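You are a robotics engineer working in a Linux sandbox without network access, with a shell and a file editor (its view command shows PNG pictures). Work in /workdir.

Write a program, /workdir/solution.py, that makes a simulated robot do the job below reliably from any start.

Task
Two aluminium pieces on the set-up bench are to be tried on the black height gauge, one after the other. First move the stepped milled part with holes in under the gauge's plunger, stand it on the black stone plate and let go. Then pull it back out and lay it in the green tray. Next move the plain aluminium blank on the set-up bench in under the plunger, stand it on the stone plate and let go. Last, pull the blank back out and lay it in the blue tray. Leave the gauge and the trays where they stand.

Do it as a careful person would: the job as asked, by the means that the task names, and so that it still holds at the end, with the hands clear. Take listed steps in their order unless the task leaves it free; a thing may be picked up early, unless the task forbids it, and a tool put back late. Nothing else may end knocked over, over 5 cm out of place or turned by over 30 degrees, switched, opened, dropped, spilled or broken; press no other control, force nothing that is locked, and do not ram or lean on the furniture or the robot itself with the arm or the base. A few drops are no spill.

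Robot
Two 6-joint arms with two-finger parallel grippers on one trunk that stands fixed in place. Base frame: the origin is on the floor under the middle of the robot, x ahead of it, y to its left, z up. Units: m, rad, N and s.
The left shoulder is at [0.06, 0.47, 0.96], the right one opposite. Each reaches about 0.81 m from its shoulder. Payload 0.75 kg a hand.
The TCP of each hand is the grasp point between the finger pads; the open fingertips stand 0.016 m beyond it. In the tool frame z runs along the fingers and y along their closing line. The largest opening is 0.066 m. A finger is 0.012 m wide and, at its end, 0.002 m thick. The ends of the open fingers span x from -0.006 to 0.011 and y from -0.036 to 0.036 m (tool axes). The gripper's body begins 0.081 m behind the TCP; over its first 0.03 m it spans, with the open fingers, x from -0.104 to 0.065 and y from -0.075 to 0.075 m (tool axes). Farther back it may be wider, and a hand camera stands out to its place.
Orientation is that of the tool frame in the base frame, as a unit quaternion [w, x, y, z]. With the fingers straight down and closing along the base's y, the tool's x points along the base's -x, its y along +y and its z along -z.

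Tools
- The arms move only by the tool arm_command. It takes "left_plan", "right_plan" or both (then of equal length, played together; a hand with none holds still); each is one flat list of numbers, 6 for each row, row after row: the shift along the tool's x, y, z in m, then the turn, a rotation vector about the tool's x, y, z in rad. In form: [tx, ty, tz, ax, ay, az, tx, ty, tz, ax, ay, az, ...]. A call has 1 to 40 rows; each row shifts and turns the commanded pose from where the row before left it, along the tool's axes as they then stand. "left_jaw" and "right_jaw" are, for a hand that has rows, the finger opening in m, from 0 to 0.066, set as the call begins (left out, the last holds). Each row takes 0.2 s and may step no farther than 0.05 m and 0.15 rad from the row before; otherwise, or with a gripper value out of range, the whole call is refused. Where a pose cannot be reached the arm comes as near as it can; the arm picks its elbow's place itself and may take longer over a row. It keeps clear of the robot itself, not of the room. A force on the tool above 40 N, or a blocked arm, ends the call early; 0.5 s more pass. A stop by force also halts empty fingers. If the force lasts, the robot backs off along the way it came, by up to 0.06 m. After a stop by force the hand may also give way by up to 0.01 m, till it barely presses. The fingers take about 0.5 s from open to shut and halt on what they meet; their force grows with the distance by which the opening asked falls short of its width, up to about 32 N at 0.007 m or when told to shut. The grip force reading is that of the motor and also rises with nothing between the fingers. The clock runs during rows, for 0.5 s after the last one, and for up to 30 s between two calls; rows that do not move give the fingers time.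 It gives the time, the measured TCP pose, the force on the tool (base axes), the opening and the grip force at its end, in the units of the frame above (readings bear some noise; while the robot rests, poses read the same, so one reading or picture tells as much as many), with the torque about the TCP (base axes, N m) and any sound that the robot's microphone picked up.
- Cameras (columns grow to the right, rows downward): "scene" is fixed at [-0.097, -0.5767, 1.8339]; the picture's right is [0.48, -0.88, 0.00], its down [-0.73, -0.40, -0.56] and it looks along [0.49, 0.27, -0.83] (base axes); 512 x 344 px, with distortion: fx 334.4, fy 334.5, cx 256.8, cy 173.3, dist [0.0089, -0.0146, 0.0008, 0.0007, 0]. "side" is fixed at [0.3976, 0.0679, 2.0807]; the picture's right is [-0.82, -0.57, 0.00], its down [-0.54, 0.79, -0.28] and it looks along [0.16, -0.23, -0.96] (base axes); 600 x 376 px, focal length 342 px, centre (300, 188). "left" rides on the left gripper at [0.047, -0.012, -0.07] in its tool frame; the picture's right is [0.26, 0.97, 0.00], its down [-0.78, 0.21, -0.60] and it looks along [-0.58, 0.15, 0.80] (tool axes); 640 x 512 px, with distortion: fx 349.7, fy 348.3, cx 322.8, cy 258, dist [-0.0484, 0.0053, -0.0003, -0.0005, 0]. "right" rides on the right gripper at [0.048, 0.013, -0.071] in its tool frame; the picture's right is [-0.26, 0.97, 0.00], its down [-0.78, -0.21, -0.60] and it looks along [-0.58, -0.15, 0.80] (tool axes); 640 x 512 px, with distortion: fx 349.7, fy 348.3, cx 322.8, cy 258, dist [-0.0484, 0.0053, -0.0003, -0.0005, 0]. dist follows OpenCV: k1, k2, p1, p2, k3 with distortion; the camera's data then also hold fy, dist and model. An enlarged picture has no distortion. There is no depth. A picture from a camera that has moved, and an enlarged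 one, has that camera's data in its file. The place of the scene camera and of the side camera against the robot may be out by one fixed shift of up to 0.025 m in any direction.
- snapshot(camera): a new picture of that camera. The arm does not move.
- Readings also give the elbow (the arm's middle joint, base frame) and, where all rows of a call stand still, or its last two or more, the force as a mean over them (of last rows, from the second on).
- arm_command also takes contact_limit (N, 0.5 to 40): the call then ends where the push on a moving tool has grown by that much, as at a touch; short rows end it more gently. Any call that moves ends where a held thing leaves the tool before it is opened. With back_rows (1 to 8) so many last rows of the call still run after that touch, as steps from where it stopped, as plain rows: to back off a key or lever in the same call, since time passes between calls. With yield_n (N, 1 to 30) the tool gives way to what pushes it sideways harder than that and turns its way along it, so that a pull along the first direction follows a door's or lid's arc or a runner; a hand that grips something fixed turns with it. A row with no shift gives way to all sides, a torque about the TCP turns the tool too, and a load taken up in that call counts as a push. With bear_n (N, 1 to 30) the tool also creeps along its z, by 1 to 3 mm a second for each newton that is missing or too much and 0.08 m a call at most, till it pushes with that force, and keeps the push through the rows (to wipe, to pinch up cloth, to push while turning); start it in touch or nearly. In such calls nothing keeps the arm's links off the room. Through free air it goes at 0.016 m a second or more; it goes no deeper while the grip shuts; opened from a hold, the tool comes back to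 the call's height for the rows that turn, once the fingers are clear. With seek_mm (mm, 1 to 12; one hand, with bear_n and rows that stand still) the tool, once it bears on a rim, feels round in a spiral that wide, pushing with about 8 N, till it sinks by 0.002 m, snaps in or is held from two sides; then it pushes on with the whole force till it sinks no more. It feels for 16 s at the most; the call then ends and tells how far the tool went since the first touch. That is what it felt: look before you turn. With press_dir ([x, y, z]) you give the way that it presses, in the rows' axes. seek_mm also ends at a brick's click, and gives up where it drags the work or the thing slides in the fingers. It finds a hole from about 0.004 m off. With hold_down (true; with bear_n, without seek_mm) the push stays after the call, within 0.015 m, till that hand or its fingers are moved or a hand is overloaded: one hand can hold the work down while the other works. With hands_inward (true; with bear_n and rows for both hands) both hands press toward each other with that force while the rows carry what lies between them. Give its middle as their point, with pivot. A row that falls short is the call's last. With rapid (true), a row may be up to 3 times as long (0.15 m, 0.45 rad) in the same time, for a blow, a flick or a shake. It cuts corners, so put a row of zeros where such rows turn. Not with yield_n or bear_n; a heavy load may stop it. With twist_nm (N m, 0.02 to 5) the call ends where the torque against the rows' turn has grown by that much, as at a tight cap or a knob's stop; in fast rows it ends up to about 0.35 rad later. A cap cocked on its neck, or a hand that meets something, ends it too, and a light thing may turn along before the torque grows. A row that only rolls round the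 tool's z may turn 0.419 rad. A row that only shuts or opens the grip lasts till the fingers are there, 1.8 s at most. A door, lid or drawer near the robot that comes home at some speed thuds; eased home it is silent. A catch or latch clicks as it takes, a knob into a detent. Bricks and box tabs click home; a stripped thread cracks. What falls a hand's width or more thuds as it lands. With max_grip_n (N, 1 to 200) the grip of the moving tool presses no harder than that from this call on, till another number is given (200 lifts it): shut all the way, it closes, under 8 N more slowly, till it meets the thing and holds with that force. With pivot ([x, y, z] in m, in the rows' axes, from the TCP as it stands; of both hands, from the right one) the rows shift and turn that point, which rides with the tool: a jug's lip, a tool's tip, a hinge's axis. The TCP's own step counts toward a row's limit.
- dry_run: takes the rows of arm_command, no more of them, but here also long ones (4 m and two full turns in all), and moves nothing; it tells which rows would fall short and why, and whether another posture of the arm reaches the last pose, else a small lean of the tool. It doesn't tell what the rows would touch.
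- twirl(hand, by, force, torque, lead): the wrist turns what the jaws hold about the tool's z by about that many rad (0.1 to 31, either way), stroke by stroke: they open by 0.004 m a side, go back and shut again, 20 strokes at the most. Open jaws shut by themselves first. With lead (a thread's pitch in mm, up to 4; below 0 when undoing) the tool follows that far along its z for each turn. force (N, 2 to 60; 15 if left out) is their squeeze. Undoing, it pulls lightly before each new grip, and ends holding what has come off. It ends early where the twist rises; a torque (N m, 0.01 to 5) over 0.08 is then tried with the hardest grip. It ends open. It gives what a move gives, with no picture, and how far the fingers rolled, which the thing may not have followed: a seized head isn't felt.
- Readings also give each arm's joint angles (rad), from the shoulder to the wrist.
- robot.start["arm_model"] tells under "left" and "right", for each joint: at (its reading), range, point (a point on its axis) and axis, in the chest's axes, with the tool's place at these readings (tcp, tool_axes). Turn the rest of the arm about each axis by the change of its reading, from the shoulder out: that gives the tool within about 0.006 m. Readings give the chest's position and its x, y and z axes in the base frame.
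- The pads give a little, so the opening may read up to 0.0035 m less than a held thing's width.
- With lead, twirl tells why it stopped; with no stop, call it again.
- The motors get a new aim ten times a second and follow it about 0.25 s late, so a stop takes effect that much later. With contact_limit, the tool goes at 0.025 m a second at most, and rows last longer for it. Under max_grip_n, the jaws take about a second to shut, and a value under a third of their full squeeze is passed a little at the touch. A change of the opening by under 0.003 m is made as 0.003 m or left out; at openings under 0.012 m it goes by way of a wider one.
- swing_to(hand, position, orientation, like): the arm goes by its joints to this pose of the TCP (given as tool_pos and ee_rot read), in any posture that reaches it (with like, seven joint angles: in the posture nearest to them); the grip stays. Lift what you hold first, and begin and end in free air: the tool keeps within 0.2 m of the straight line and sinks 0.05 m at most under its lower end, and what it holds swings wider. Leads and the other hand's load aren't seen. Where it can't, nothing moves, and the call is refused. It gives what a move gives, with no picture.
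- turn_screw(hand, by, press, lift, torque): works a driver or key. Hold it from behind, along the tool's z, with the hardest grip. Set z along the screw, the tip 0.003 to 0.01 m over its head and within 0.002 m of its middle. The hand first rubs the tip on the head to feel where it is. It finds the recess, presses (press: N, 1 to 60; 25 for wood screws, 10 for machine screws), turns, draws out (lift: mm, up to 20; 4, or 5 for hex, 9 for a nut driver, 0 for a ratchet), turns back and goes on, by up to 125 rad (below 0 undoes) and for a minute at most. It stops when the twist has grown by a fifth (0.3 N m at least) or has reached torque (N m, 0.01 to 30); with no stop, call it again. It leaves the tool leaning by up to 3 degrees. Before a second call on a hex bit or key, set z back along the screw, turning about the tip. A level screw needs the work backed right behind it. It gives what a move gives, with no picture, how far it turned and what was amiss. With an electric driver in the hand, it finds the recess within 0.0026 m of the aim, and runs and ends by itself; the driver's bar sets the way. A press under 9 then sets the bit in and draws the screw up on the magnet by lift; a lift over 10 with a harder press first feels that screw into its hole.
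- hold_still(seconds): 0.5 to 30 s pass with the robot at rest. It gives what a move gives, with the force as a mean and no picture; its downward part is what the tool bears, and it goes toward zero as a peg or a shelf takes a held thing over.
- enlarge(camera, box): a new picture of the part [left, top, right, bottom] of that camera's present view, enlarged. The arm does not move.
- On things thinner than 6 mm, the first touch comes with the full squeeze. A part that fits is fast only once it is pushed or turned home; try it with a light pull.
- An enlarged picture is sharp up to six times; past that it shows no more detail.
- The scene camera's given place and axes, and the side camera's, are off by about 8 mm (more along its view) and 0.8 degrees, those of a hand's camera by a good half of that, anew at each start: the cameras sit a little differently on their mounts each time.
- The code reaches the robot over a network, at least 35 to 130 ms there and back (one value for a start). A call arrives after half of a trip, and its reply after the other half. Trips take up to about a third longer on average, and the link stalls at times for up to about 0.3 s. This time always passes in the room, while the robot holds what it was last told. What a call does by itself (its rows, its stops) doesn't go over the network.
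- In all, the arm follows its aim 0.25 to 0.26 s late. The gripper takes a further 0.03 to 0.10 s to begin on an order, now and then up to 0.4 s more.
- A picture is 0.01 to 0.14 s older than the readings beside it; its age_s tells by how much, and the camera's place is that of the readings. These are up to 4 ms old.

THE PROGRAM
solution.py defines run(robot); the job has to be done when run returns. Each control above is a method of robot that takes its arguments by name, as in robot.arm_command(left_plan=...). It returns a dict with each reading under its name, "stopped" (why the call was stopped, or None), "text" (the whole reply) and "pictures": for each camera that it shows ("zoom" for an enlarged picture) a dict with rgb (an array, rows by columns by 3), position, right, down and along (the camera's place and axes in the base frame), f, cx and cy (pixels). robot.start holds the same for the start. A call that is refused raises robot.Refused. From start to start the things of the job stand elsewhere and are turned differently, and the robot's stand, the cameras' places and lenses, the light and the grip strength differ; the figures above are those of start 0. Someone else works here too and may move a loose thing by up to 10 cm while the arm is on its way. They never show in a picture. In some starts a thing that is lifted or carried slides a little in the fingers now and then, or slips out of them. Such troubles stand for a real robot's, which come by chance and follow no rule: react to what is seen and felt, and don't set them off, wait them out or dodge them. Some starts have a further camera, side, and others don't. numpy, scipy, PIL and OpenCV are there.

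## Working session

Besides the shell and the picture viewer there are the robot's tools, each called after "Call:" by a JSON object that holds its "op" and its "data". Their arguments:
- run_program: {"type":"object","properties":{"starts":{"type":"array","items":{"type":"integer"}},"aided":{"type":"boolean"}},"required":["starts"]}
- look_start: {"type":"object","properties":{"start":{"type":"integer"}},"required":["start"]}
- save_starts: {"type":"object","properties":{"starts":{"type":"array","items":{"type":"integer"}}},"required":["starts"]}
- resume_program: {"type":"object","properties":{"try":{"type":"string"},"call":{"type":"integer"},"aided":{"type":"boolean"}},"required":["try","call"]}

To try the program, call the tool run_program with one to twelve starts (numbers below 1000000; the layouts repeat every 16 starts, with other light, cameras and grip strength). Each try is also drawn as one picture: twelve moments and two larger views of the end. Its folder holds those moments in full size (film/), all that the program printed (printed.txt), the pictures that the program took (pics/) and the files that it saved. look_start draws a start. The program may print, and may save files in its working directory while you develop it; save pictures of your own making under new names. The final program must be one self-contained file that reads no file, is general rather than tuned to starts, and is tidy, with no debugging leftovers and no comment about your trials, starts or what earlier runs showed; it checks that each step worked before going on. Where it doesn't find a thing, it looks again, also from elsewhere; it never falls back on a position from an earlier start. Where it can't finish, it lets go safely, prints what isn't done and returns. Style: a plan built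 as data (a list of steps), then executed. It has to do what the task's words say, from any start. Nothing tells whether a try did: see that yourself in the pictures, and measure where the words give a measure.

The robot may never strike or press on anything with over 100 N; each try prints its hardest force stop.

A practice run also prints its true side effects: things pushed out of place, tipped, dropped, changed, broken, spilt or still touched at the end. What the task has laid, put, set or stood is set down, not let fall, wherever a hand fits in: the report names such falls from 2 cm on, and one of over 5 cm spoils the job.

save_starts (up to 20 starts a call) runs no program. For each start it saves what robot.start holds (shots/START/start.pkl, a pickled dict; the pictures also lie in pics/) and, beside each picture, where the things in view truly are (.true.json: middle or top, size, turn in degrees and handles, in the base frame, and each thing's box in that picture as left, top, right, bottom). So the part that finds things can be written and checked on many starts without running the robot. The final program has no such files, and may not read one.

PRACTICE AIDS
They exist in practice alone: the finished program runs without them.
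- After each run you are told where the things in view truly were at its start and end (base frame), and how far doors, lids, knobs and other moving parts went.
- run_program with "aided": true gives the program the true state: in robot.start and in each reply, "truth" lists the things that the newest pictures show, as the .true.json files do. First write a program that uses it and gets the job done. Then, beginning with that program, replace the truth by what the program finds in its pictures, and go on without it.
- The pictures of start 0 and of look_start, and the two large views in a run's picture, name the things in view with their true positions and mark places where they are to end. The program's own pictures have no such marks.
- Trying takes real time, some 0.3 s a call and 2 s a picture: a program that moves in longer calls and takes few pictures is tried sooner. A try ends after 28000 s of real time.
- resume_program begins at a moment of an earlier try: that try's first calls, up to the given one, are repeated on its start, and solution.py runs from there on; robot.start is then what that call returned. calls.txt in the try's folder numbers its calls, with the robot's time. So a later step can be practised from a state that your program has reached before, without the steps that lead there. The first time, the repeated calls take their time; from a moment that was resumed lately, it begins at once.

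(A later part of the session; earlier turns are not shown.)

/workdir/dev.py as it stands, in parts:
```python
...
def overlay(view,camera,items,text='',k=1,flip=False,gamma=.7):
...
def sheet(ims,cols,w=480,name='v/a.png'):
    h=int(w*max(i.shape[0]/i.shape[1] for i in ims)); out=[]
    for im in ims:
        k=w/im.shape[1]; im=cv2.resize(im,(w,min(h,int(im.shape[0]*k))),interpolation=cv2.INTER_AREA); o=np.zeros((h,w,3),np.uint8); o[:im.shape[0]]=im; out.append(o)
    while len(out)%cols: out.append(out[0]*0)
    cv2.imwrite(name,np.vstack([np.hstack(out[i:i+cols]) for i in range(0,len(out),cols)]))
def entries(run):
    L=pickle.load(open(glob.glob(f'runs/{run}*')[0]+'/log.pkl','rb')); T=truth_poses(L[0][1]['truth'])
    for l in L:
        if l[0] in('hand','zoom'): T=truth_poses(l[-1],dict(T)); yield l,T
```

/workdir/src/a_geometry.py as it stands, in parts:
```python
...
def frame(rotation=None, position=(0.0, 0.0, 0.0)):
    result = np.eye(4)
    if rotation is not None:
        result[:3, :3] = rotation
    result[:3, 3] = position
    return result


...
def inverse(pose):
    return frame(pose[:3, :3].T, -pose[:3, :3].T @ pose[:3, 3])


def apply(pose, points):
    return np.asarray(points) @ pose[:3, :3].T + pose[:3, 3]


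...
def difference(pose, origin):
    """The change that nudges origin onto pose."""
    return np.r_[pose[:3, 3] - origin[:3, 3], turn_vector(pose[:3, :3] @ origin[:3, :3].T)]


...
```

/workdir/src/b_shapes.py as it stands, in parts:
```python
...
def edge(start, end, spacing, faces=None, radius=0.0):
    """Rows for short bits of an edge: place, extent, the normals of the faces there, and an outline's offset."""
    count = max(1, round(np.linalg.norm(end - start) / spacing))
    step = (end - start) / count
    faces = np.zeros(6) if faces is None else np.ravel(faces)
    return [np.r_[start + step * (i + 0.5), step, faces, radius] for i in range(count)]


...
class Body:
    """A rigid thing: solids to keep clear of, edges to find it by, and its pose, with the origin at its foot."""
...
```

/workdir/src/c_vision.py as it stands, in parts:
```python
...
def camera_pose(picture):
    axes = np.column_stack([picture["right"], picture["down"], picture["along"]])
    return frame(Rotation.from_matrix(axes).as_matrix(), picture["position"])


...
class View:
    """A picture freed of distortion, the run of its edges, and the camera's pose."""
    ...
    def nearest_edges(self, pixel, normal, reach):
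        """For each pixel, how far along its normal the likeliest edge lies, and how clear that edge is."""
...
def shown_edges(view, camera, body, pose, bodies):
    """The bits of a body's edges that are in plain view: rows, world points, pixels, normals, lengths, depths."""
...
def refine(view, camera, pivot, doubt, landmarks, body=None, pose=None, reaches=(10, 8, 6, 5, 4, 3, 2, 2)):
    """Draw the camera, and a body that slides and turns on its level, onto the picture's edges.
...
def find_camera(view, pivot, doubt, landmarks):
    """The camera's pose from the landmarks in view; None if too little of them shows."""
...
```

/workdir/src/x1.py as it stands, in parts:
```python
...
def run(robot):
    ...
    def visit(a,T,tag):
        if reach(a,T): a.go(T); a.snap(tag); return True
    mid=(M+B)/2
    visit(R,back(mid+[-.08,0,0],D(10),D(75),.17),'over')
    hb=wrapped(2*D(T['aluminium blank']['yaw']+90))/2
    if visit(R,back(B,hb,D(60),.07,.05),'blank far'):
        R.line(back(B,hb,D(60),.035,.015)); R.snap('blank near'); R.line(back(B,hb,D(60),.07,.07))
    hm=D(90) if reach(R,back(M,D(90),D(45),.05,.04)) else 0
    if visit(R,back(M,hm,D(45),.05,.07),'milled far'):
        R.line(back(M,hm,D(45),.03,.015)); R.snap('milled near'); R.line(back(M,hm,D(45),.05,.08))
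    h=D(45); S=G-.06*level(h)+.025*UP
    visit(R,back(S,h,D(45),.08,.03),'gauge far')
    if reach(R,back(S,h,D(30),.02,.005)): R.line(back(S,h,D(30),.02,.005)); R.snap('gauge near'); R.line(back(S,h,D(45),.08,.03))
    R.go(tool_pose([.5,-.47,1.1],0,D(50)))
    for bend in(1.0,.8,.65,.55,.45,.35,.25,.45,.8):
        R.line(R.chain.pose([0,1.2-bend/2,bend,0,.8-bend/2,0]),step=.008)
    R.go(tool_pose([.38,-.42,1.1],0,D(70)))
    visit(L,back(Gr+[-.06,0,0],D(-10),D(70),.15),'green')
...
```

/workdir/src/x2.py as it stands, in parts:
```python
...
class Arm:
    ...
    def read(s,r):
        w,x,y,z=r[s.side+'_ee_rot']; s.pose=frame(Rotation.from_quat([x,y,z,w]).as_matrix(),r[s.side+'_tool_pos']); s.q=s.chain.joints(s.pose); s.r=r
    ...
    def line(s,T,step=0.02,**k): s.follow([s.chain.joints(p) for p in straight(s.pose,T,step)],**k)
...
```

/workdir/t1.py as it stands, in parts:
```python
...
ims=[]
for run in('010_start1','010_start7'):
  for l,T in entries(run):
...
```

View /workdir/v/a.png

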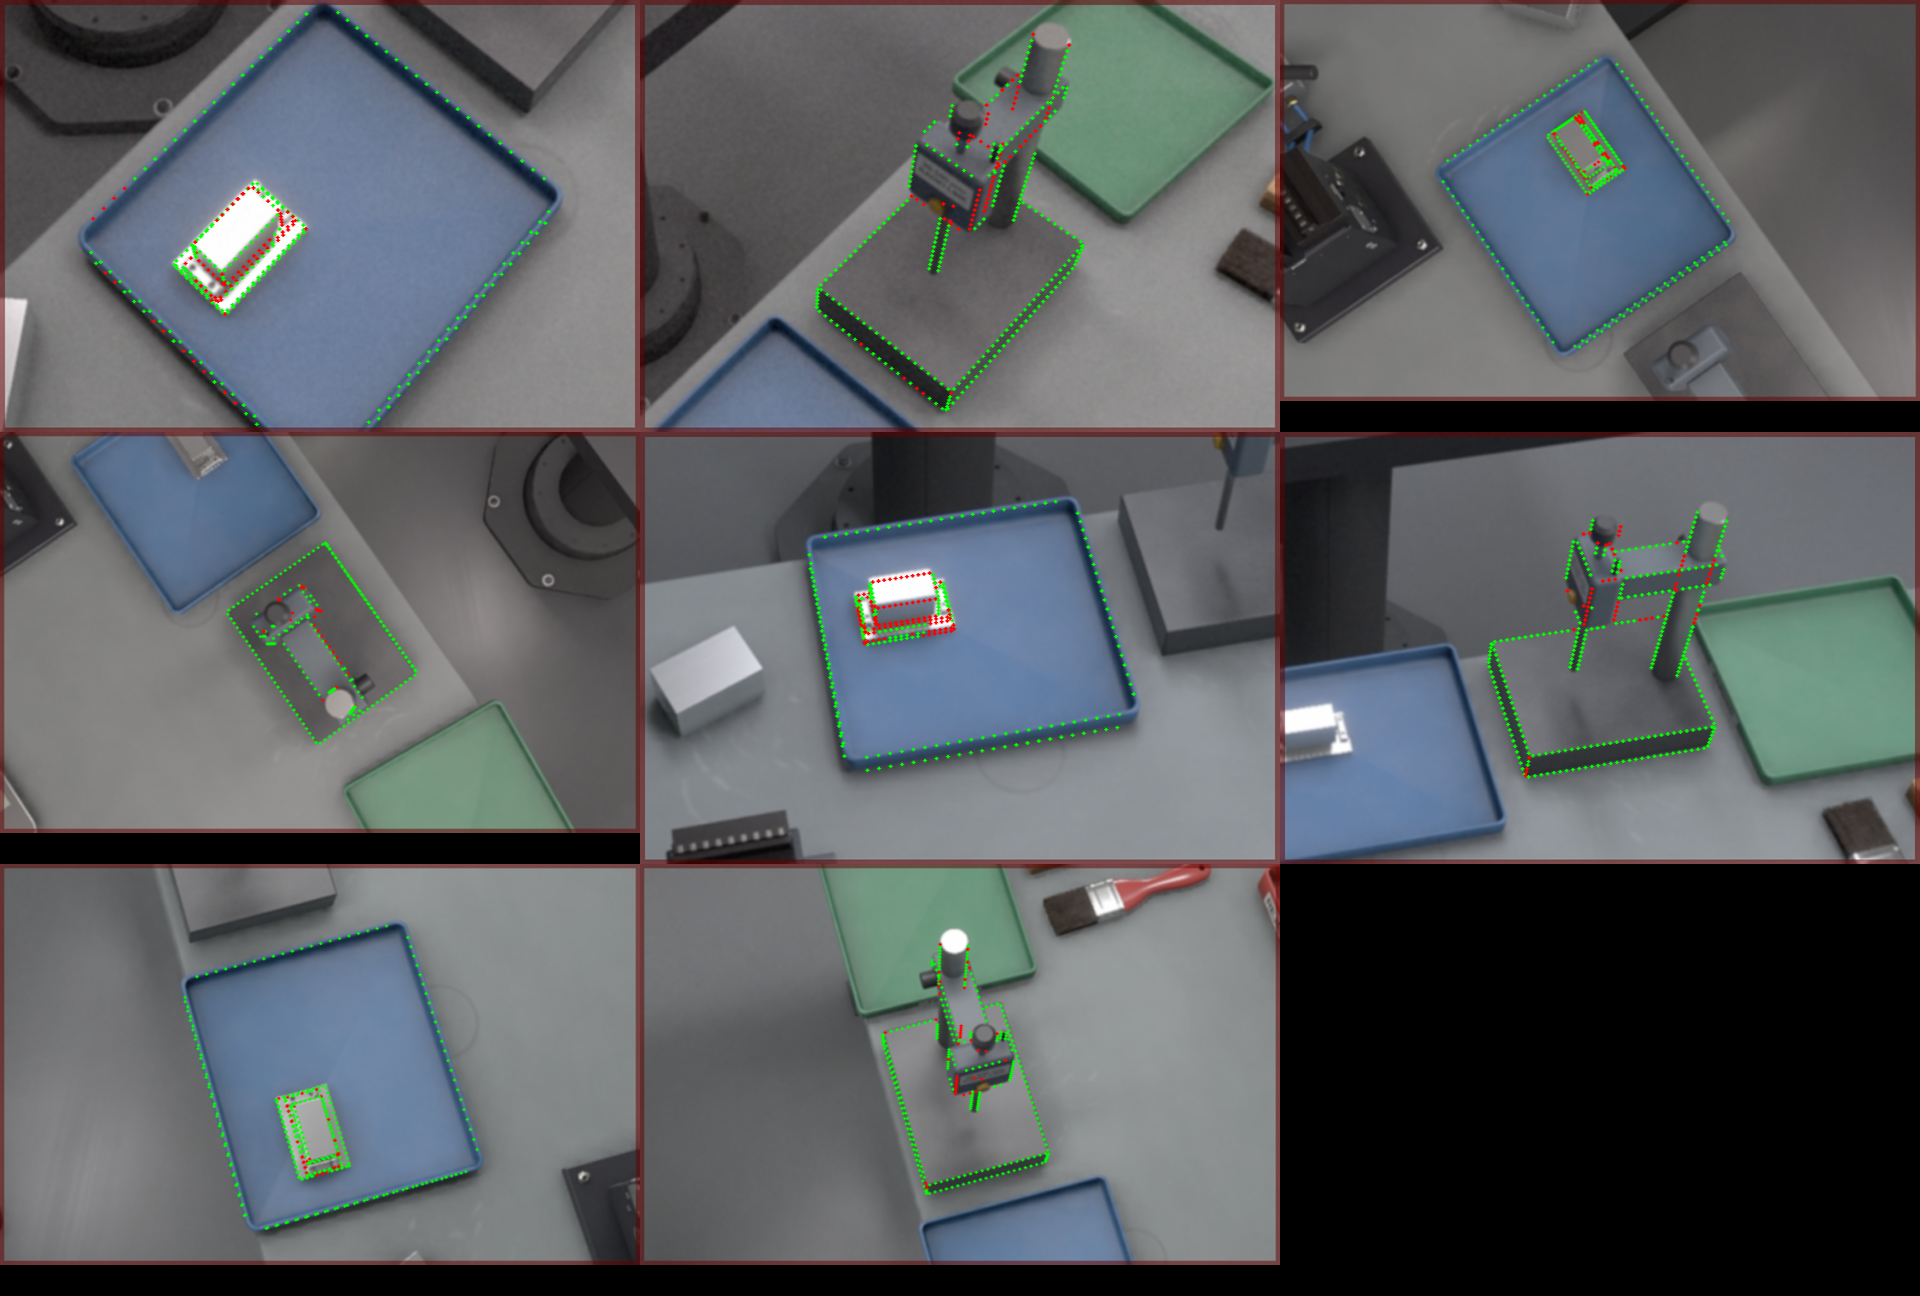

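Call:
{"op": "run_program", "data": {"starts": [16,20,21,22,27,29,30], "aided": true}}

```text
start 16: the program ran to its end; ended at 55 s after 40 calls; force stops 0; side effects: none; picture: runs/011_start16/film.png
truly, at the start (base frame, m): milled part middle [0.622, -0.45, 0.873], turned 180.0 degrees; gauge plate top [0.632, -0.175, 0.89], turned -90.0 degrees; green parts tray top [0.647, 0.144, 0.854], turned -177.0 degrees; aluminium blank middle [0.635, -0.707, 0.87], turned 8.0 degrees; blue blank tray top [0.652, -0.4, 0.854], turned -90.0 degrees; gauge plunger middle [0.632, -0.175, 1.081], slid to -0.0 (shut 0.0, open 0.07); gauge data button middle [0.632, -0.193, 1.044], slid to -0.0 (shut 0.0, open 0.002); height gauge middle [0.632, -0.14, 0.995], turned -90.0 degrees
truly, at the end (base frame, m): milled part middle [0.622, -0.45, 0.873], turned 180.0 degrees; gauge plate top [0.632, -0.175, 0.89], turned -90.0 degrees; green parts tray top [0.647, 0.144, 0.854], turned -177.0 degrees; aluminium blank middle [0.635, -0.707, 0.87], turned 8.0 degrees; blue blank tray top [0.652, -0.4, 0.854], turned -90.0 degrees; green parts tray middle [0.647, 0.144, 0.861], turned -177.0 degrees; sanding block middle [0.852, 0.17, 0.865], turned -177.0 degrees; height gauge middle [0.632, -0.14, 0.995], turned -90.0 degrees; job card pad middle [0.852, 0.31, 0.855], turned -90.0 degrees; chip brush middle [0.912, 0.075, 0.858], turned -176.0 degrees; gauge plunger middle [0.632, -0.175, 1.081], slid to -0.0 (shut 0.0, open 0.07); blue blank tray middle [0.652, -0.4, 0.861], turned -90.0 degrees; sponge middle [0.972, 0.17, 0.866]; rubber stamp middle [0.982, 0.27, 0.889], turned -90.0 degrees
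truly, parts that move: gauge plunger slides from 0 (shut) to 70 (open) mm: -0 at the start, -0 to -0 on the way, -0 at the end; gauge data button slides from 0 (shut) to 2 (open) mm: -0 at the start, -0 to -0 on the way, -0 at the end; bench vise right jaw slides from 0 (shut) to 6 (open) mm: 0 at the start, 0 to 0 on the way, 0 at the end; bench vise left jaw slides from 0 (shut) to 6 (open) mm: 0 at the start, 0 to 0 on the way, 0 at the end; bench vise lever turns from -35 (shut) to 35 (open) degrees: 35 at the start, 35 to 35 on the way, 35 at the end
swing [ 1.3 -2.4 14.6 -2.5 -8.3  1.5] [ -2.4 -17.1  -1.3   4.9  -2.5  -3.3] 6.5
swing [  2.2   1.1   6.5 -10.6  -1.7   0.9] [  2.  -17.6   0.8   1.7  -4.4  -1.3] 9.8
maxforce 30

start 20: the program ran to its end; ended at 82 s after 53 calls; force stops 0; side effects: none; picture: runs/011_start20/film.png
truly, at the start (base frame, m): milled part middle [0.61, -0.266, 0.873], turned -180.0 degrees; gauge plate top [0.62, 0.009, 0.89], turned -90.0 degrees; green parts tray top [0.604, 0.413, 0.854], turned -168.0 degrees; aluminium blank middle [0.577, -0.511, 0.87], turned -77.0 degrees; blue blank tray top [0.64, -0.216, 0.854], turned -90.0 degrees; vise clamp switch middle [-0.042, -0.641, 1.19], turned to -45.0 degrees (shut -45.0, open 45.0); main switch middle [-0.042, -0.641, 1.285], turned to 45.0 degrees (shut -45.0, open 45.0); gauge plunger middle [0.62, 0.009, 1.081], slid to -0.0 (shut 0.0, open 0.07); emergency stop button middle [-0.095, -0.628, 1.02], slid to 0.0 (shut 0.0, open 0.008); gauge data button middle [0.62, -0.009, 1.044], slid to -0.0 (shut 0.0, open 0.002); height gauge middle [0.62, 0.044, 0.995], turned -90.0 degrees; work light switch middle [-0.148, -0.641, 1.19], turned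 to 45.0 degrees (shut -45.0, open 45.0); program switch middle [-0.148, -0.641, 1.285], turned to -45.0 degrees (shut -45.0, open 45.0)
truly, at the end (base frame, m): milled part middle [0.61, -0.266, 0.873], turned -180.0 degrees; gauge plate top [0.62, 0.009, 0.89], turned -90.0 degrees; green parts tray top [0.604, 0.413, 0.854], turned -168.0 degrees; aluminium blank middle [0.577, -0.511, 0.87], turned -77.0 degrees; blue blank tray top [0.64, -0.216, 0.854], turned -90.0 degrees; height gauge middle [0.62, 0.044, 0.995], turned -90.0 degrees; gauge plunger middle [0.62, 0.009, 1.081], slid to -0.0 (shut 0.0, open 0.07); blue blank tray middle [0.64, -0.216, 0.861], turned -90.0 degrees; green parts tray middle [0.604, 0.413, 0.861], turned -168.0 degrees; chip brush middle [0.9, 0.259, 0.858], turned -176.0 degrees; start button middle [-0.025, -0.648, 1.105], slid to -0.0 (shut 0.0, open 0.004); sanding block middle [0.84, 0.354, 0.865], turned -177.0 degrees; vise clamp switch middle [-0.042, -0.641, 1.19], turned to -45.0 degrees (shut -45.0, open 45.0)
truly, parts that move: vise clamp switch turns from -45 (shut) to 45 (open) degrees: -45 at the start, -45 to -45 on the way, -45 at the end; main switch turns from -45 (shut) to 45 (open) degrees: 45 at the start, 45 to 45 on the way, 45 at the end; gauge plunger slides from 0 (shut) to 70 (open) mm: -0 at the start, -0 to 6.2 on the way, -0 at the end; emergency stop button slides from 0 (shut) to 8 (open) mm: 0 at the start, 0 to 0 on the way, 0 at the end; gauge data button slides from 0 (shut) to 2 (open) mm: -0 at the start, -0 to -0 on the way, -0 at the end; work light switch turns from -45 (shut) to 45 (open) degrees: 45 at the start, 45 to 45 on the way, 45 at the end; program switch turns from -45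 (shut) to 45 (open) degrees: -45 at the start, -45 to -45 on the way, -45 at the end; bench vise right jaw slides from 0 (shut) to 6 (open) mm: 0 at the start, 0 to 0 on the way, 0 at the end
swing [-19.2   0.1   0.2  27.2   1.5 -19. ] [ -7.6 -11.7  -2.6   6.7  -1.4  -7.9] 12.9
swing [-9.9 -1.8  6.1 15.1 -4.2 -6.9] [ -3.8 -14.5  -2.2   1.6  -0.3  -0.1] 16.6
gap 0.0048 13.5
rose 0.007300000000000084 0.0062
maxforce 29

start 21: the program ran to its end; ended at 83 s after 53 calls; force stops 0; side effects: none; picture: runs/011_start21/film.png
truly, at the start (base frame, m): milled part middle [0.559, -0.3, 0.873], turned -180.0 degrees; gauge plate top [0.569, -0.025, 0.89], turned -90.0 degrees; green parts tray top [0.599, 0.262, 0.854], turned -88.0 degrees; aluminium blank middle [0.597, -0.447, 0.87], turned 35.0 degrees; blue blank tray top [0.589, -0.25, 0.854], turned -90.0 degrees; start button middle [-0.025, -0.748, 1.105], slid to -0.0 (shut 0.0, open 0.004); vise clamp switch middle [-0.042, -0.741, 1.19], turned to -45.0 degrees (shut -45.0, open 45.0); gauge plunger middle [0.569, -0.025, 1.081], slid to -0.0 (shut 0.0, open 0.07); main switch middle [-0.042, -0.741, 1.285], turned to 45.0 degrees (shut -45.0, open 45.0); stop button middle [-0.095, -0.748, 1.105], slid to -0.0 (shut 0.0, open 0.004); height gauge middle [0.569, 0.01, 0.995], turned -90.0 degrees; emergency stop button middle [-0.095, -0.728, 1.02], slid to 0.0 (shut 0.0, open 0.008); work light switch middle [-0.148, -0.741, 1.19], turned to 45.0 degrees (shut -45.0, open 45.0); reset button middle [-0.165, -0.748, 1.105], slid to -0.0 (shut 0.0, open 0.004); program switch middle [-0.148, -0.741, 1.285], turned to -45.0 degrees (shut -45.0, open 45.0); green parts tray middle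 [0.599, 0.262, 0.861], turned -88.0 degrees
truly, at the end (base frame, m): milled part middle [0.559, -0.3, 0.873], turned -180.0 degrees; gauge plate top [0.569, -0.025, 0.89], turned -90.0 degrees; green parts tray top [0.599, 0.262, 0.854], turned -88.0 degrees; aluminium blank middle [0.597, -0.447, 0.87], turned 35.0 degrees; blue blank tray top [0.589, -0.25, 0.854], turned -90.0 degrees; gauge plunger middle [0.569, -0.025, 1.081], slid to -0.0 (shut 0.0, open 0.07); height gauge middle [0.569, 0.01, 0.995], turned -90.0 degrees; blue blank tray middle [0.589, -0.25, 0.861], turned -90.0 degrees; green parts tray middle [0.599, 0.262, 0.861], turned -88.0 degrees; chip brush middle [0.849, 0.225, 0.858], turned -176.0 degrees
truly, parts that move: start button slides from 0 (shut) to 4 (open) mm: -0 at the start, -0 to -0 on the way, -0 at the end; vise clamp switch turns from -45 (shut) to 45 (open) degrees: -45 at the start, -45 to -45 on the way, -45 at the end; gauge plunger slides from 0 (shut) to 70 (open) mm: -0 at the start, -0 to 7.8 on the way, -0 at the end; main switch turns from -45 (shut) to 45 (open) degrees: 45 at the start, 45 to 45 on the way, 45 at the end; stop button slides from 0 (shut) to 4 (open) mm: -0 at the start, -0 to -0 on the way, -0 at the end; emergency stop button slides from 0 (shut) to 8 (open) mm: 0 at the start, 0 to 0 on the way, 0 at the end; work light switch turns from -45 (shut) to 45 (open) degrees: 45 at the start, 45 to 45 on the way, 45 at the end; reset button slides from 0 (shut) to 4 (open) mm: -0 at the start, -0 to -0 on the way, -0 at the end
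swing [-21.1  -0.5   3.4  23.9  -3.  -10.4] [ -4.5 -12.6  -0.    3.9  -4.4  -6.7] 13.0
swing [-17.8  -1.9   3.   18.6  -5.   -6.9] [  1.3 -14.8   3.   -2.2  -4.3   1.1] 17.2
gap 0.0056 11.1
rose 0.007600000000000051 0.0078
maxforce 23

start 22: the program ran to its end; ended at 63 s after 39 calls; force stops 0; side effects: none; picture: runs/011_start22/film.png
truly, at the start (base frame, m): milled part middle [0.66, -0.198, 0.873], turned 180.0 degrees; gauge plate top [0.67, 0.077, 0.89], turned -90.0 degrees; green parts tray top [0.647, 0.454, 0.854], turned 175.0 degrees; aluminium blank middle [0.606, -0.421, 0.87], turned 2.0 degrees; blue blank tray top [0.69, -0.148, 0.854], turned -90.0 degrees; vise clamp switch middle [0.008, -0.591, 1.19], turned to -45.0 degrees (shut -45.0, open 45.0); gauge plunger middle [0.67, 0.077, 1.081], slid to -0.0 (shut 0.0, open 0.07); main switch middle [0.008, -0.591, 1.285], turned to 45.0 degrees (shut -45.0, open 45.0); gauge data button middle [0.67, 0.059, 1.044], slid to -0.0 (shut 0.0, open 0.002); height gauge middle [0.67, 0.112, 0.995], turned -90.0 degrees
truly, at the end (base frame, m): milled part middle [0.66, -0.198, 0.873], turned 180.0 degrees; gauge plate top [0.67, 0.077, 0.89], turned -90.0 degrees; green parts tray top [0.647, 0.454, 0.854], turned 175.0 degrees; aluminium blank middle [0.606, -0.421, 0.87], turned 2.0 degrees; blue blank tray top [0.69, -0.148, 0.854], turned -90.0 degrees; gauge plunger middle [0.67, 0.077, 1.081], slid to -0.0 (shut 0.0, open 0.07); gauge data button middle [0.67, 0.059, 1.044], slid to -0.0 (shut 0.0, open 0.002); height gauge middle [0.67, 0.112, 0.995], turned -90.0 degrees; blue blank tray middle [0.69, -0.148, 0.861], turned -90.0 degrees; green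 parts tray middle [0.647, 0.454, 0.861], turned 175.0 degrees; vise clamp switch middle [0.008, -0.591, 1.19], turned to -45.0 degrees (shut -45.0, open 45.0); main switch middle [0.008, -0.591, 1.285], turned to 45.0 degrees (shut -45.0, open 45.0)
truly, parts that move: vise clamp switch turns from -45 (shut) to 45 (open) degrees: -45 at the start, -45 to -45 on the way, -45 at the end; gauge plunger slides from 0 (shut) to 70 (open) mm: -0 at the start, -0 to -0 on the way, -0 at the end; main switch turns from -45 (shut) to 45 (open) degrees: 45 at the start, 45 to 45 on the way, 45 at the end; gauge data button slides from 0 (shut) to 2 (open) mm: -0 at the start, -0 to -0 on the way, -0 at the end; bench vise right jaw slides from 0 (shut) to 6 (open) mm: 0 at the start, 0 to 0 on the way, 0 at the end; bench vise left jaw slides from 0 (shut) to 6 (open) mm: 0 at the start, 0 to 0 on the way, 0 at the end; bench vise lever turns from -35 (shut) to 35 (open) degrees: 35 at the start, 35 to 35 on the way, 35 at the end
swing [-16.   -0.4   1.   17.9  -0.6  -5.1] [ -1.8 -15.3  -0.3   2.3  -0.5  -3.5] 11.5
swing [-9.4  0.3  2.4 11.8  1.5 -0. ] [ -6.1 -14.1   0.9   8.   -2.1  -7.6] 15.1
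maxforce 32

start 27: the program ran to its end; ended at 85 s after 54 calls; force stops 0; side effects: none; picture: runs/011_start27/film.png
truly, at the start (base frame, m): milled part middle [0.572, -0.3, 0.873], turned 180.0 degrees; gauge plate top [0.582, -0.025, 0.89], turned -90.0 degrees; green parts tray top [0.602, 0.27, 0.854], turned -90.0 degrees; aluminium blank middle [0.616, -0.469, 0.87], turned -10.0 degrees; blue blank tray top [0.602, -0.25, 0.854], turned -90.0 degrees; gauge plunger middle [0.582, -0.025, 1.081], slid to -0.0 (shut 0.0, open 0.07); gauge data button middle [0.582, -0.043, 1.044], slid to -0.0 (shut 0.0, open 0.002); height gauge middle [0.582, 0.01, 0.995], turned -90.0 degrees; blue blank tray middle [0.602, -0.25, 0.861], turned -90.0 degrees
truly, at the end (base frame, m): milled part middle [0.572, -0.3, 0.873], turned 180.0 degrees; gauge plate top [0.582, -0.025, 0.89], turned -90.0 degrees; green parts tray top [0.602, 0.27, 0.854], turned -90.0 degrees; aluminium blank middle [0.616, -0.469, 0.87], turned -10.0 degrees; blue blank tray top [0.602, -0.25, 0.854], turned -90.0 degrees; gauge plunger middle [0.582, -0.025, 1.081], slid to -0.0 (shut 0.0, open 0.07); height gauge middle [0.582, 0.01, 0.995], turned -90.0 degrees; blue blank tray middle [0.602, -0.25, 0.861], turned -90.0 degrees; green parts tray middle [0.602, 0.27, 0.861], turned -90.0 degrees; chip brush middle [0.862, 0.225, 0.858], turned -176.0 degrees
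truly, parts that move: gauge plunger slides from 0 (shut) to 70 (open) mm: -0 at the start, -0 to 4.1 on the way, -0 at the end; gauge data button slides from 0 (shut) to 2 (open) mm: -0 at the start, -0 to -0 on the way, -0 at the end; bench vise right jaw slides from 0 (shut) to 6 (open) mm: 0 at the start, 0 to 0 on the way, 0 at the end; bench vise left jaw slides from 0 (shut) to 6 (open) mm: 0 at the start, 0 to 0 on the way, 0 at the end; bench vise lever turns from -35 (shut) to 35 (open) degrees: 35 at the start, 35 to 35 on the way, 35 at the end
swing [-30.   -1.2   1.1  35.1   2.  -30.3] [ 0.7 -7.4 -8.3 -2.2 -1.3  6.2] 13.5
swing [  8.7  -1.6   2.  -14.3  -2.3   3.6] [  3.6 -10.2  -3.9  -3.9   1.7   3.3] 17.4
gap 0.0076 14.2
rose 0.0035999999999999366 0.0041
maxforce 32

start 29: the program ran to its end; ended at 90 s after 54 calls; force stops 0; side effects: none; picture: runs/011_start29/film.png
truly, at the start (base frame, m): milled part middle [0.61, -0.313, 0.873], turned 180.0 degrees; gauge plate top [0.62, -0.038, 0.89], turned -90.0 degrees; green parts tray top [0.613, 0.316, 0.854], turned 163.0 degrees; aluminium blank middle [0.662, -0.474, 0.87], turned 167.0 degrees; blue blank tray top [0.64, -0.263, 0.854], turned -90.0 degrees; start button middle [-0.025, -0.648, 1.105], slid to -0.0 (shut 0.0, open 0.004); gauge plunger middle [0.62, -0.038, 1.081], slid to -0.0 (shut 0.0, open 0.07); vise clamp switch middle [-0.042, -0.64, 1.19], turned to -45.0 degrees (shut -45.0, open 45.0); height gauge middle [0.62, -0.003, 0.995], turned -90.0 degrees; stop button middle [-0.095, -0.648, 1.105], slid to -0.0 (shut 0.0, open 0.004); emergency stop button middle [-0.095, -0.628, 1.02], slid to 0.0 (shut 0.0, open 0.008); reset button middle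 [-0.165, -0.648, 1.105], slid to -0.0 (shut 0.0, open 0.004)
truly, at the end (base frame, m): milled part middle [0.61, -0.313, 0.873], turned 180.0 degrees; gauge plate top [0.62, -0.038, 0.89], turned -90.0 degrees; green parts tray top [0.613, 0.316, 0.854], turned 163.0 degrees; aluminium blank middle [0.662, -0.474, 0.87], turned 167.0 degrees; blue blank tray top [0.64, -0.263, 0.854], turned -90.0 degrees; height gauge middle [0.62, -0.003, 0.995], turned -90.0 degrees; gauge plunger middle [0.62, -0.038, 1.081], slid to -0.0 (shut 0.0, open 0.07); blue blank tray middle [0.64, -0.263, 0.861], turned -90.0 degrees; green parts tray middle [0.613, 0.316, 0.861], turned 163.0 degrees; chip brush middle [0.9, 0.212, 0.858], turned -176.0 degrees; sanding block middle [0.84, 0.307, 0.865], turned -177.0 degrees
truly, parts that move: start button slides from 0 (shut) to 4 (open) mm: -0 at the start, -0 to -0 on the way, -0 at the end; gauge plunger slides from 0 (shut) to 70 (open) mm: -0 at the start, -0 to 10.3 on the way, -0 at the end; vise clamp switch turns from -45 (shut) to 45 (open) degrees: -45 at the start, -45 to -45 on the way, -45 at the end; stop button slides from 0 (shut) to 4 (open) mm: -0 at the start, -0 to -0 on the way, -0 at the end; emergency stop button slides from 0 (shut) to 8 (open) mm: 0 at the start, 0 to 0 on the way, 0 at the end; reset button slides from 0 (shut) to 4 (open) mm: -0 at the start, -0 to -0 on the way, -0 at the end; bench vise right jaw slides from 0 (shut) to 6 (open) mm: 0 at the start, 0 to 0 on the way, 0 at the end; bench vise lever turns from -35 (shut) to 35 (open) degrees: 35 at the start, 35 to 35 on the way, 35 at the end
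swing [-19.6   0.5  -0.4  22.2   1.8  -2.9] [ -6.3 -11.   -4.2   7.2   0.9  -9.8] 13.3
swing [-7.3 -0.4  1.7 12.1  1.  -4.1] [-5.9 -8.8 -5.3  6.9  1.2 -2.4] 17.5
gap 0.0057 13.6
rose 0.010499999999999954 0.0103
maxforce 34

start 30: the program ran to its end; ended at 86 s after 53 calls; force stops 0; side effects: none; picture: runs/011_start30/film.png
truly, at the start (base frame, m): milled part middle [0.61, -0.257, 0.873], turned 180.0 degrees; gauge plate top [0.62, 0.018, 0.89], turned -90.0 degrees; green parts tray top [0.606, 0.394, 0.854], turned -175.0 degrees; aluminium blank middle [0.61, -0.476, 0.87], turned 95.0 degrees; blue blank tray top [0.64, -0.207, 0.854], turned -90.0 degrees; start button middle [-0.025, -0.648, 1.105], slid to -0.0 (shut 0.0, open 0.004); gauge plunger middle [0.62, 0.018, 1.081], slid to -0.0 (shut 0.0, open 0.07); gauge data button middle [0.62, 0.0, 1.044], slid to -0.0 (shut 0.0, open 0.002); height gauge middle [0.62, 0.053, 0.995], turned -90.0 degrees; stop button middle [-0.095, -0.648, 1.105], slid to -0.0 (shut 0.0, open 0.004); emergency stop button middle [-0.095, -0.628, 1.02], slid to 0.0 (shut 0.0, open 0.008)
truly, at the end (base frame, m): milled part middle [0.61, -0.257, 0.873], turned 180.0 degrees; gauge plate top [0.62, 0.018, 0.89], turned -90.0 degrees; green parts tray top [0.606, 0.394, 0.854], turned -175.0 degrees; aluminium blank middle [0.61, -0.476, 0.87], turned 95.0 degrees; blue blank tray top [0.64, -0.207, 0.854], turned -90.0 degrees; height gauge middle [0.62, 0.053, 0.995], turned -90.0 degrees; gauge plunger middle [0.62, 0.018, 1.081], slid to -0.0 (shut 0.0, open 0.07); blue blank tray middle [0.64, -0.207, 0.861], turned -90.0 degrees; green parts tray middle [0.606, 0.394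, 0.861], turned -175.0 degrees; chip brush middle [0.9, 0.268, 0.858], turned -176.0 degrees; sanding block middle [0.84, 0.363, 0.865], turned -177.0 degrees
truly, parts that move: start button slides from 0 (shut) to 4 (open) mm: -0 at the start, -0 to -0 on the way, -0 at the end; gauge plunger slides from 0 (shut) to 70 (open) mm: -0 at the start, -0 to 6 on the way, -0 at the end; gauge data button slides from 0 (shut) to 2 (open) mm: -0 at the start, -0 to -0 on the way, -0 at the end; stop button slides from 0 (shut) to 4 (open) mm: -0 at the start, -0 to -0 on the way, -0 at the end; emergency stop button slides from 0 (shut) to 8 (open) mm: 0 at the start, 0 to 0 on the way, 0 at the end; bench vise right jaw slides from 0 (shut) to 6 (open) mm: 0 at the start, 0 to 0 on the way, 0 at the end; bench vise lever turns from -35 (shut) to 35 (open) degrees: 35 at the start, 35 to 35 on the way, 35 at the end; bench vise left jaw slides from 0 (shut) to 6 (open) mm: 0 at the start, 0 to 0 on the way, 0 at the end
swing [-20.7  -1.1   2.   23.4  -1.4  -8.2] [ -6.6 -10.7  -1.3   7.5  -2.5 -12. ] 13.1
swing [-13.8  -0.    3.8  20.7   0.1 -11.2] [ -2.  -15.5  -3.4   1.6  -0.1   1. ] 17.1
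gap 0.0048 13.9
rose 0.006900000000000017 0.006
maxforce 32
```

```bash
cd /workdir && cat > t2.py <<'E'
exec(open('dev.py').read())
ims=[]
for l,T in entries('010_start7'):
    if l[0]=='hand' and (l[1],l[2]) in(('right','milled near'),('left','green')):
        v=View(l[3],camera_pose(l[3])); im=(255*(v.image[:,:,::-1]/255)**.5).astype(np.uint8); im=cv2.resize(im,None,fx=1.5,fy=1.5,interpolation=cv2.INTER_CUBIC)
        for x in range(0,640,50): cv2.putText(im,str(x),(int(x*1.5),12),0,.4,(0,255,255)); cv2.line(im,(int(x*1.5),0),(int(x*1.5),768),(0,120,120))
        for y in range(0,512,50): cv2.putText(im,str(y),(0,int(y*1.5)),0,.4,(0,255,255)); cv2.line(im,(0,int(y*1.5)),(960,int(y*1.5)),(0,120,120))
        ims.append(im); print(l[5],v.focal,v.centre); print(np.round(inverse(l[4])@v.pose,4).tolist())
cv2.imwrite('v/a.png',np.hstack(ims))
E
python3 t2.py
```

```text
0.0659 349.7 [322.8 258. ]
[[-0.2549, -0.7757, -0.5773, 0.0479], [0.967, -0.2037, -0.1533, 0.0129], [0.0013, -0.5973, 0.802, -0.0714], [0.0, 0.0, 0.0, 1.0]]
0.0659 349.7 [322.8 258. ]
[[0.2561, -0.7746, -0.5783, 0.0484], [0.9667, 0.2058, 0.1524, -0.0127], [0.0009, -0.5981, 0.8014, -0.0701], [0.0, 0.0, 0.0, 1.0]]
```

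View /workdir/v/a.png

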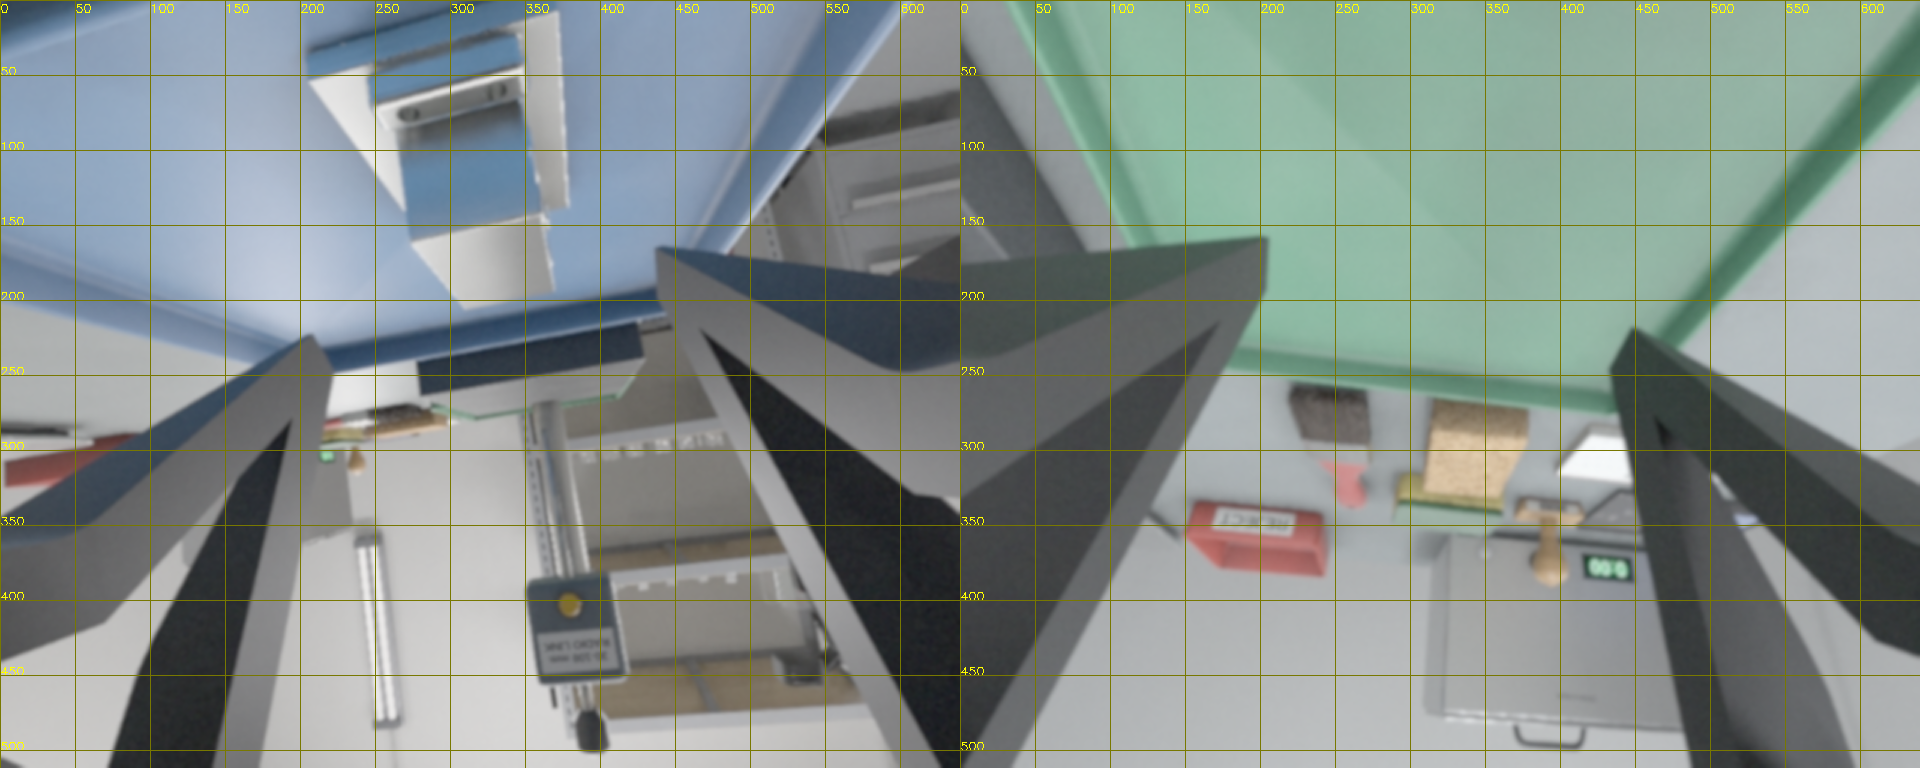

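```bash
cd /workdir && cat > t2.py <<'E'
exec(open('dev.py').read())
pts={'right':{1:[(437,164),(440,197),(595,247),(630,512),(467,219),(640,190)],-1:[(208,222),(222,247),(55,352),(173,512),(195,279),(0,343)]},
'left':{-1:[(205,158),(203,193),(35,237),(3,512),(172,214),(0,176)],1:[(449,218),(434,246),(640,368),(488,512),(463,277),(640,323)]}}
for l,T in entries('010_start7'):
    if l[0]=='hand' and (l[1],l[2]) in(('right','milled near'),('left','green')):
        C=inverse(l[4])@camera_pose(l[3])
        for s,P in pts[l[1]].items():
            r=np.c_[(np.array(P)-[322.8,258])/349.7,np.ones(len(P))]@C[:3,:3].T
            X=C[:3,3]+r*(s*.033-C[1,3])/r[:,1:2]; print(l[1],s,(X[:,[0,2]]*1e3).round(1).tolist())
E
python3 t2.py
```

```text
right 1 [[6.2, 17.5], [-3.3, 16.7], [23.1, -44.2], [-2.0, -57.9], [3.4, -6.4], [30.6, -47.2]]
right -1 [[5.7, 16.8], [-3.8, 17.2], [19.3, -40.4], [-18.3, -47.8], [0.9, -3.6], [25.7, -43.9]]
left -1 [[9.6, 15.1], [-0.5, 15.4], [25.4, -44.2], [0.4, -57.3], [7.0, -8.7], [32.1, -45.8]]
left 1 [[10.4, 13.1], [1.0, 12.8], [23.8, -44.5], [-13.0, -48.0], [5.5, -6.4], [27.4, -40.6]]
```

```bash
cd /workdir && cat >> dev.py <<'E'
RUNS=sorted(r.split('/')[1] for r in glob.glob('runs/009*')+glob.glob('runs/01[01]*'))
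def bundle(make,p,cases,sig=.003,iters=6,reaches=(4,3,2)):
    """cases: [view,camera,pivot,doubt,pose]; make(p)->Body"""
    p=np.array(p,float); p0=p.copy()
    for it in range(iters):
        H=np.eye(len(p))/sig**2; g=(p0-p)/sig**2; Q=[]
        b=make(p); dE=[]
        for k in range(len(p)):
            q=p.copy(); q[k]+=1e-7; dE.append((make(q).edges-b.edges)/1e-7)
        for c in cases:
            v,cam,piv,doubt,pose=c; b.pose=pose
            f=refine(v,cam,piv,doubt,[b],reaches=reaches); c[1]=cam=f.camera; Q.append(f.quality)
            E=b.edges; b.edges=np.c_[E,np.arange(len(E))]
            e,pts,px,n,l,d=shown_edges(v,cam,b,pose,[(b,pose)]); b.edges=E; idx=e[:,13].astype(int)
            if len(idx)==0: continue
            reach=4 if it<iters//2 else 2
            m,cl=v.nearest_edges(px,n,reach); pull=np.c_[n*v.focal,-((px-v.centre)*n).sum(1)]/d[:,None]@cam[:3,:3].T
            mount=frame(position=apply(inverse(v.pose),piv))
            Jc=np.c_[-pull,-np.cross(pts-(cam@mount)[:3,3],pull)]
            Jp=np.array([((x[idx,:3]@pose[:3,:3].T)*pull).sum(1)+x[idx,12]*v.focal/d for x in dE]).T
            w=cl*l/25/(1+(m/(.5*reach))**2)/(.4*reach)**2
            ch=difference(cam@mount,v.pose@mount)
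            A=Jc.T@(Jc*w[:,None])+np.diag(1/doubt**2); Bm=Jc.T@(Jp*w[:,None]); a=Jc.T@(m*w)-ch/doubt**2
            H+=Jp.T@(Jp*w[:,None])-Bm.T@np.linalg.solve(A,Bm); g+=Jp.T@(m*w)-Bm.T@np.linalg.solve(A,a)
        p+=np.linalg.solve(H,g); print(it,np.mean(Q).round(3),(p*1e3).round(1))
    return p
E
cat > t3.py <<'E'
exec(open('dev.py').read())
def make(p,gap=.066):
    x0,x1,zt,xl,xu,yo,ax,az,hl,hu=p
    rows=[]
    for s in(1,-1):
        y=s*gap/2
        for a,b,n in(((x0,y,zt),(x1,y,zt),4),((x1,y,zt),(xl,y,-.04),20),((x0,y,zt),(xu,y,-.04),20),((x1,y+s*.002,zt),(xl,y+s*yo,-.04),20),((ax,y,az),(hl,y,-.04),12),((ax,y,az),(hu,y,-.04),12)):
            a,b=np.array(a),np.array(b); rows+=edge(a,b,np.linalg.norm(b-a)/n)
    return Body('f',[box((1,1.1),(1,1.1),(1,1.1))],np.array(rows))
p=[-.002,.008,.016,.022,-.012,.016,.004,-.006,.013,-.005]
cases=[];ims=[]
for run in RUNS:
    for l,T in entries(run):
        if l[0]=='hand' and l[2] in('milled far','green'):
            C=inverse(l[4])@camera_pose(l[3]); v=View(l[3],C); b=make(p); b.pose=np.eye(4); doubt=np.array([.003]*3+[.006]*3)
            f=find_camera(v,C[:3,3],doubt,[b]); cases.append([v,f.camera,C[:3,3],doubt,np.eye(4)])
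p=bundle(make,p,cases,iters=10,reaches=(8,6,4,3))
b=make(p); b.pose=np.eye(4)
for c in cases:
    f=find_camera(c[0],c[2],c[3],[b]); print(round(f.quality,2),difference(f.camera,c[0].pose)*1e3, difference(f.camera,c[1])*1e3); ims.append(overlay(c[0],f.camera,[(b,b.pose)],gamma=.5))
sheet(ims[:6],3,600)
E
python3 t3.py
```

```text
0 0.608 [ -1.2   8.9  14.9  22.6 -10.9  16.6   4.9  -6.1  14.   -2.4]
1 0.75 [ -1.2   8.9  14.9  22.5 -11.   16.9   4.8  -5.7  14.   -2.2]
2 0.772 [ -1.3   8.8  15.   22.4 -11.   17.    4.7  -5.6  14.   -2.1]
3 0.774 [ -1.3   8.8  15.1  22.4 -11.   17.    4.7  -5.5  14.1  -2.1]
4 0.774 [ -1.3   8.8  15.1  22.4 -11.   17.    4.7  -5.5  14.1  -2.1]
5 0.774 [ -1.3   8.8  15.1  22.4 -11.1  17.1   4.7  -5.4  14.   -2.2]
6 0.773 [ -1.3   8.8  15.1  22.4 -11.1  17.1   4.7  -5.5  14.   -2.2]
7 0.773 [ -1.2   8.8  15.1  22.4 -11.1  17.1   4.7  -5.5  14.   -2.2]
8 0.773 [ -1.2   8.8  15.1  22.4 -11.1  17.1   4.7  -5.5  14.   -2.2]
9 0.773 [ -1.2   8.8  15.   22.4 -11.1  17.1   4.7  -5.5  14.   -2.2]
0.84 [ -2.5  -2.1   3.4 -27.3  -5.6  -8.3] [ 0.1 -0.3 -0.1 -4.3 -0.9 -2. ]
0.87 [ -2.8   6.8  -0.9   9.5 -10.9   0.2] [ 0.1  0.1  0.   1.3 -1.2  0.9]
0.86 [ -3.9  -2.8   4.6 -20.3   1.  -14.9] [ 0.  -0.3 -0.1 -3.   0.3 -2.7]
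0.88 [-0.1  4.1  2.7 26.8 11.4 11. ] [-0.   0.4 -0.2  4.7  2.5  2.7]
0.85 [ -3.1  -1.7   3.4 -29.   -6.7 -10.2] [ 0.1 -0.4 -0.1 -4.6 -0.8 -2.4]
0.87 [ -3.2   7.1  -0.7  11.6 -10.1  -0.1] [ 0.1  0.2  0.   1.7 -1.2  1. ]
0.82 [  2.7  -2.   -1.4 -19.8   0.3  -4.3] [ 0.  -0.3 -0.1 -3.2  0.3 -1.8]
0.86 [-1.   3.   0.4 25.2  2.5 12.7] [ 0.   0.3 -0.1  3.6  0.5  2.5]
0.88 [ -5.3  -6.3  10.1 -23.  -10.9 -13.8] [ 0.1 -0.3  0.1 -3.9 -1.7 -2.5]
0.8 [ 6.2  0.4 -2.6 16.4 11.5 11.7] [-0.   0.4 -0.2  3.3  2.5  2.7]
0.86 [ -3.4  -6.6   5.5 -12.8  -3.6  -9.7] [ 0.  -0.2  0.  -1.9 -0.4 -1.8]
0.83 [  4.5   0.8 -10.3  14.9  -2.8   7.5] [ 0.1  0.3 -0.2  3.  -0.4  2. ]
0.72 [  0.4  -0.3  -4.1 -16.8  -6.  -17.8] [ 0.1 -0.5 -0.1 -4.9 -0.7 -3.6]
0.79 [-0.6  0.7  0.4 26.1  6.1 11.2] [-0.   0.5 -0.3  5.4  2.3  3.2]
0.7 [  1.   -2.2   0.2 -18.9   6.   -4.1] [-0.  -0.3 -0.1 -3.6  1.4 -2.1]
0.85 [ 4.1  0.6 -2.3 18.1 11.4 11.8] [-0.   0.3 -0.3  3.5  2.4  2.5]
0.77 [ -0.2  -2.2   1.4 -30.4  -3.  -14.1] [ 0.1 -0.7 -0.2 -8.  -0.1 -4.1]
0.81 [-0.1 -1.1 -0.  22.8 -1.5 12.4] [ 0.1  0.3 -0.2  3.6 -0.   2.2]
0.76 [  0.1  -3.2   1.1 -18.7   8.7  -2.9] [-0.1 -0.3 -0.2 -3.8  2.3 -1.8]
0.86 [-0.5  0.  -4.2 18.1  5.3 10.5] [ 0.   0.3 -0.2  3.2  1.   2. ]
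0.85 [  1.8  -3.1  -4.6 -14.2   6.2 -10.6] [-0.  -0.3 -0.1 -2.3  1.1 -2.1]
0.88 [-1.4  1.3 -2.6 20.2 -5.5 12.5] [ 0.1  0.3 -0.1  3.2 -0.7  2. ]
```

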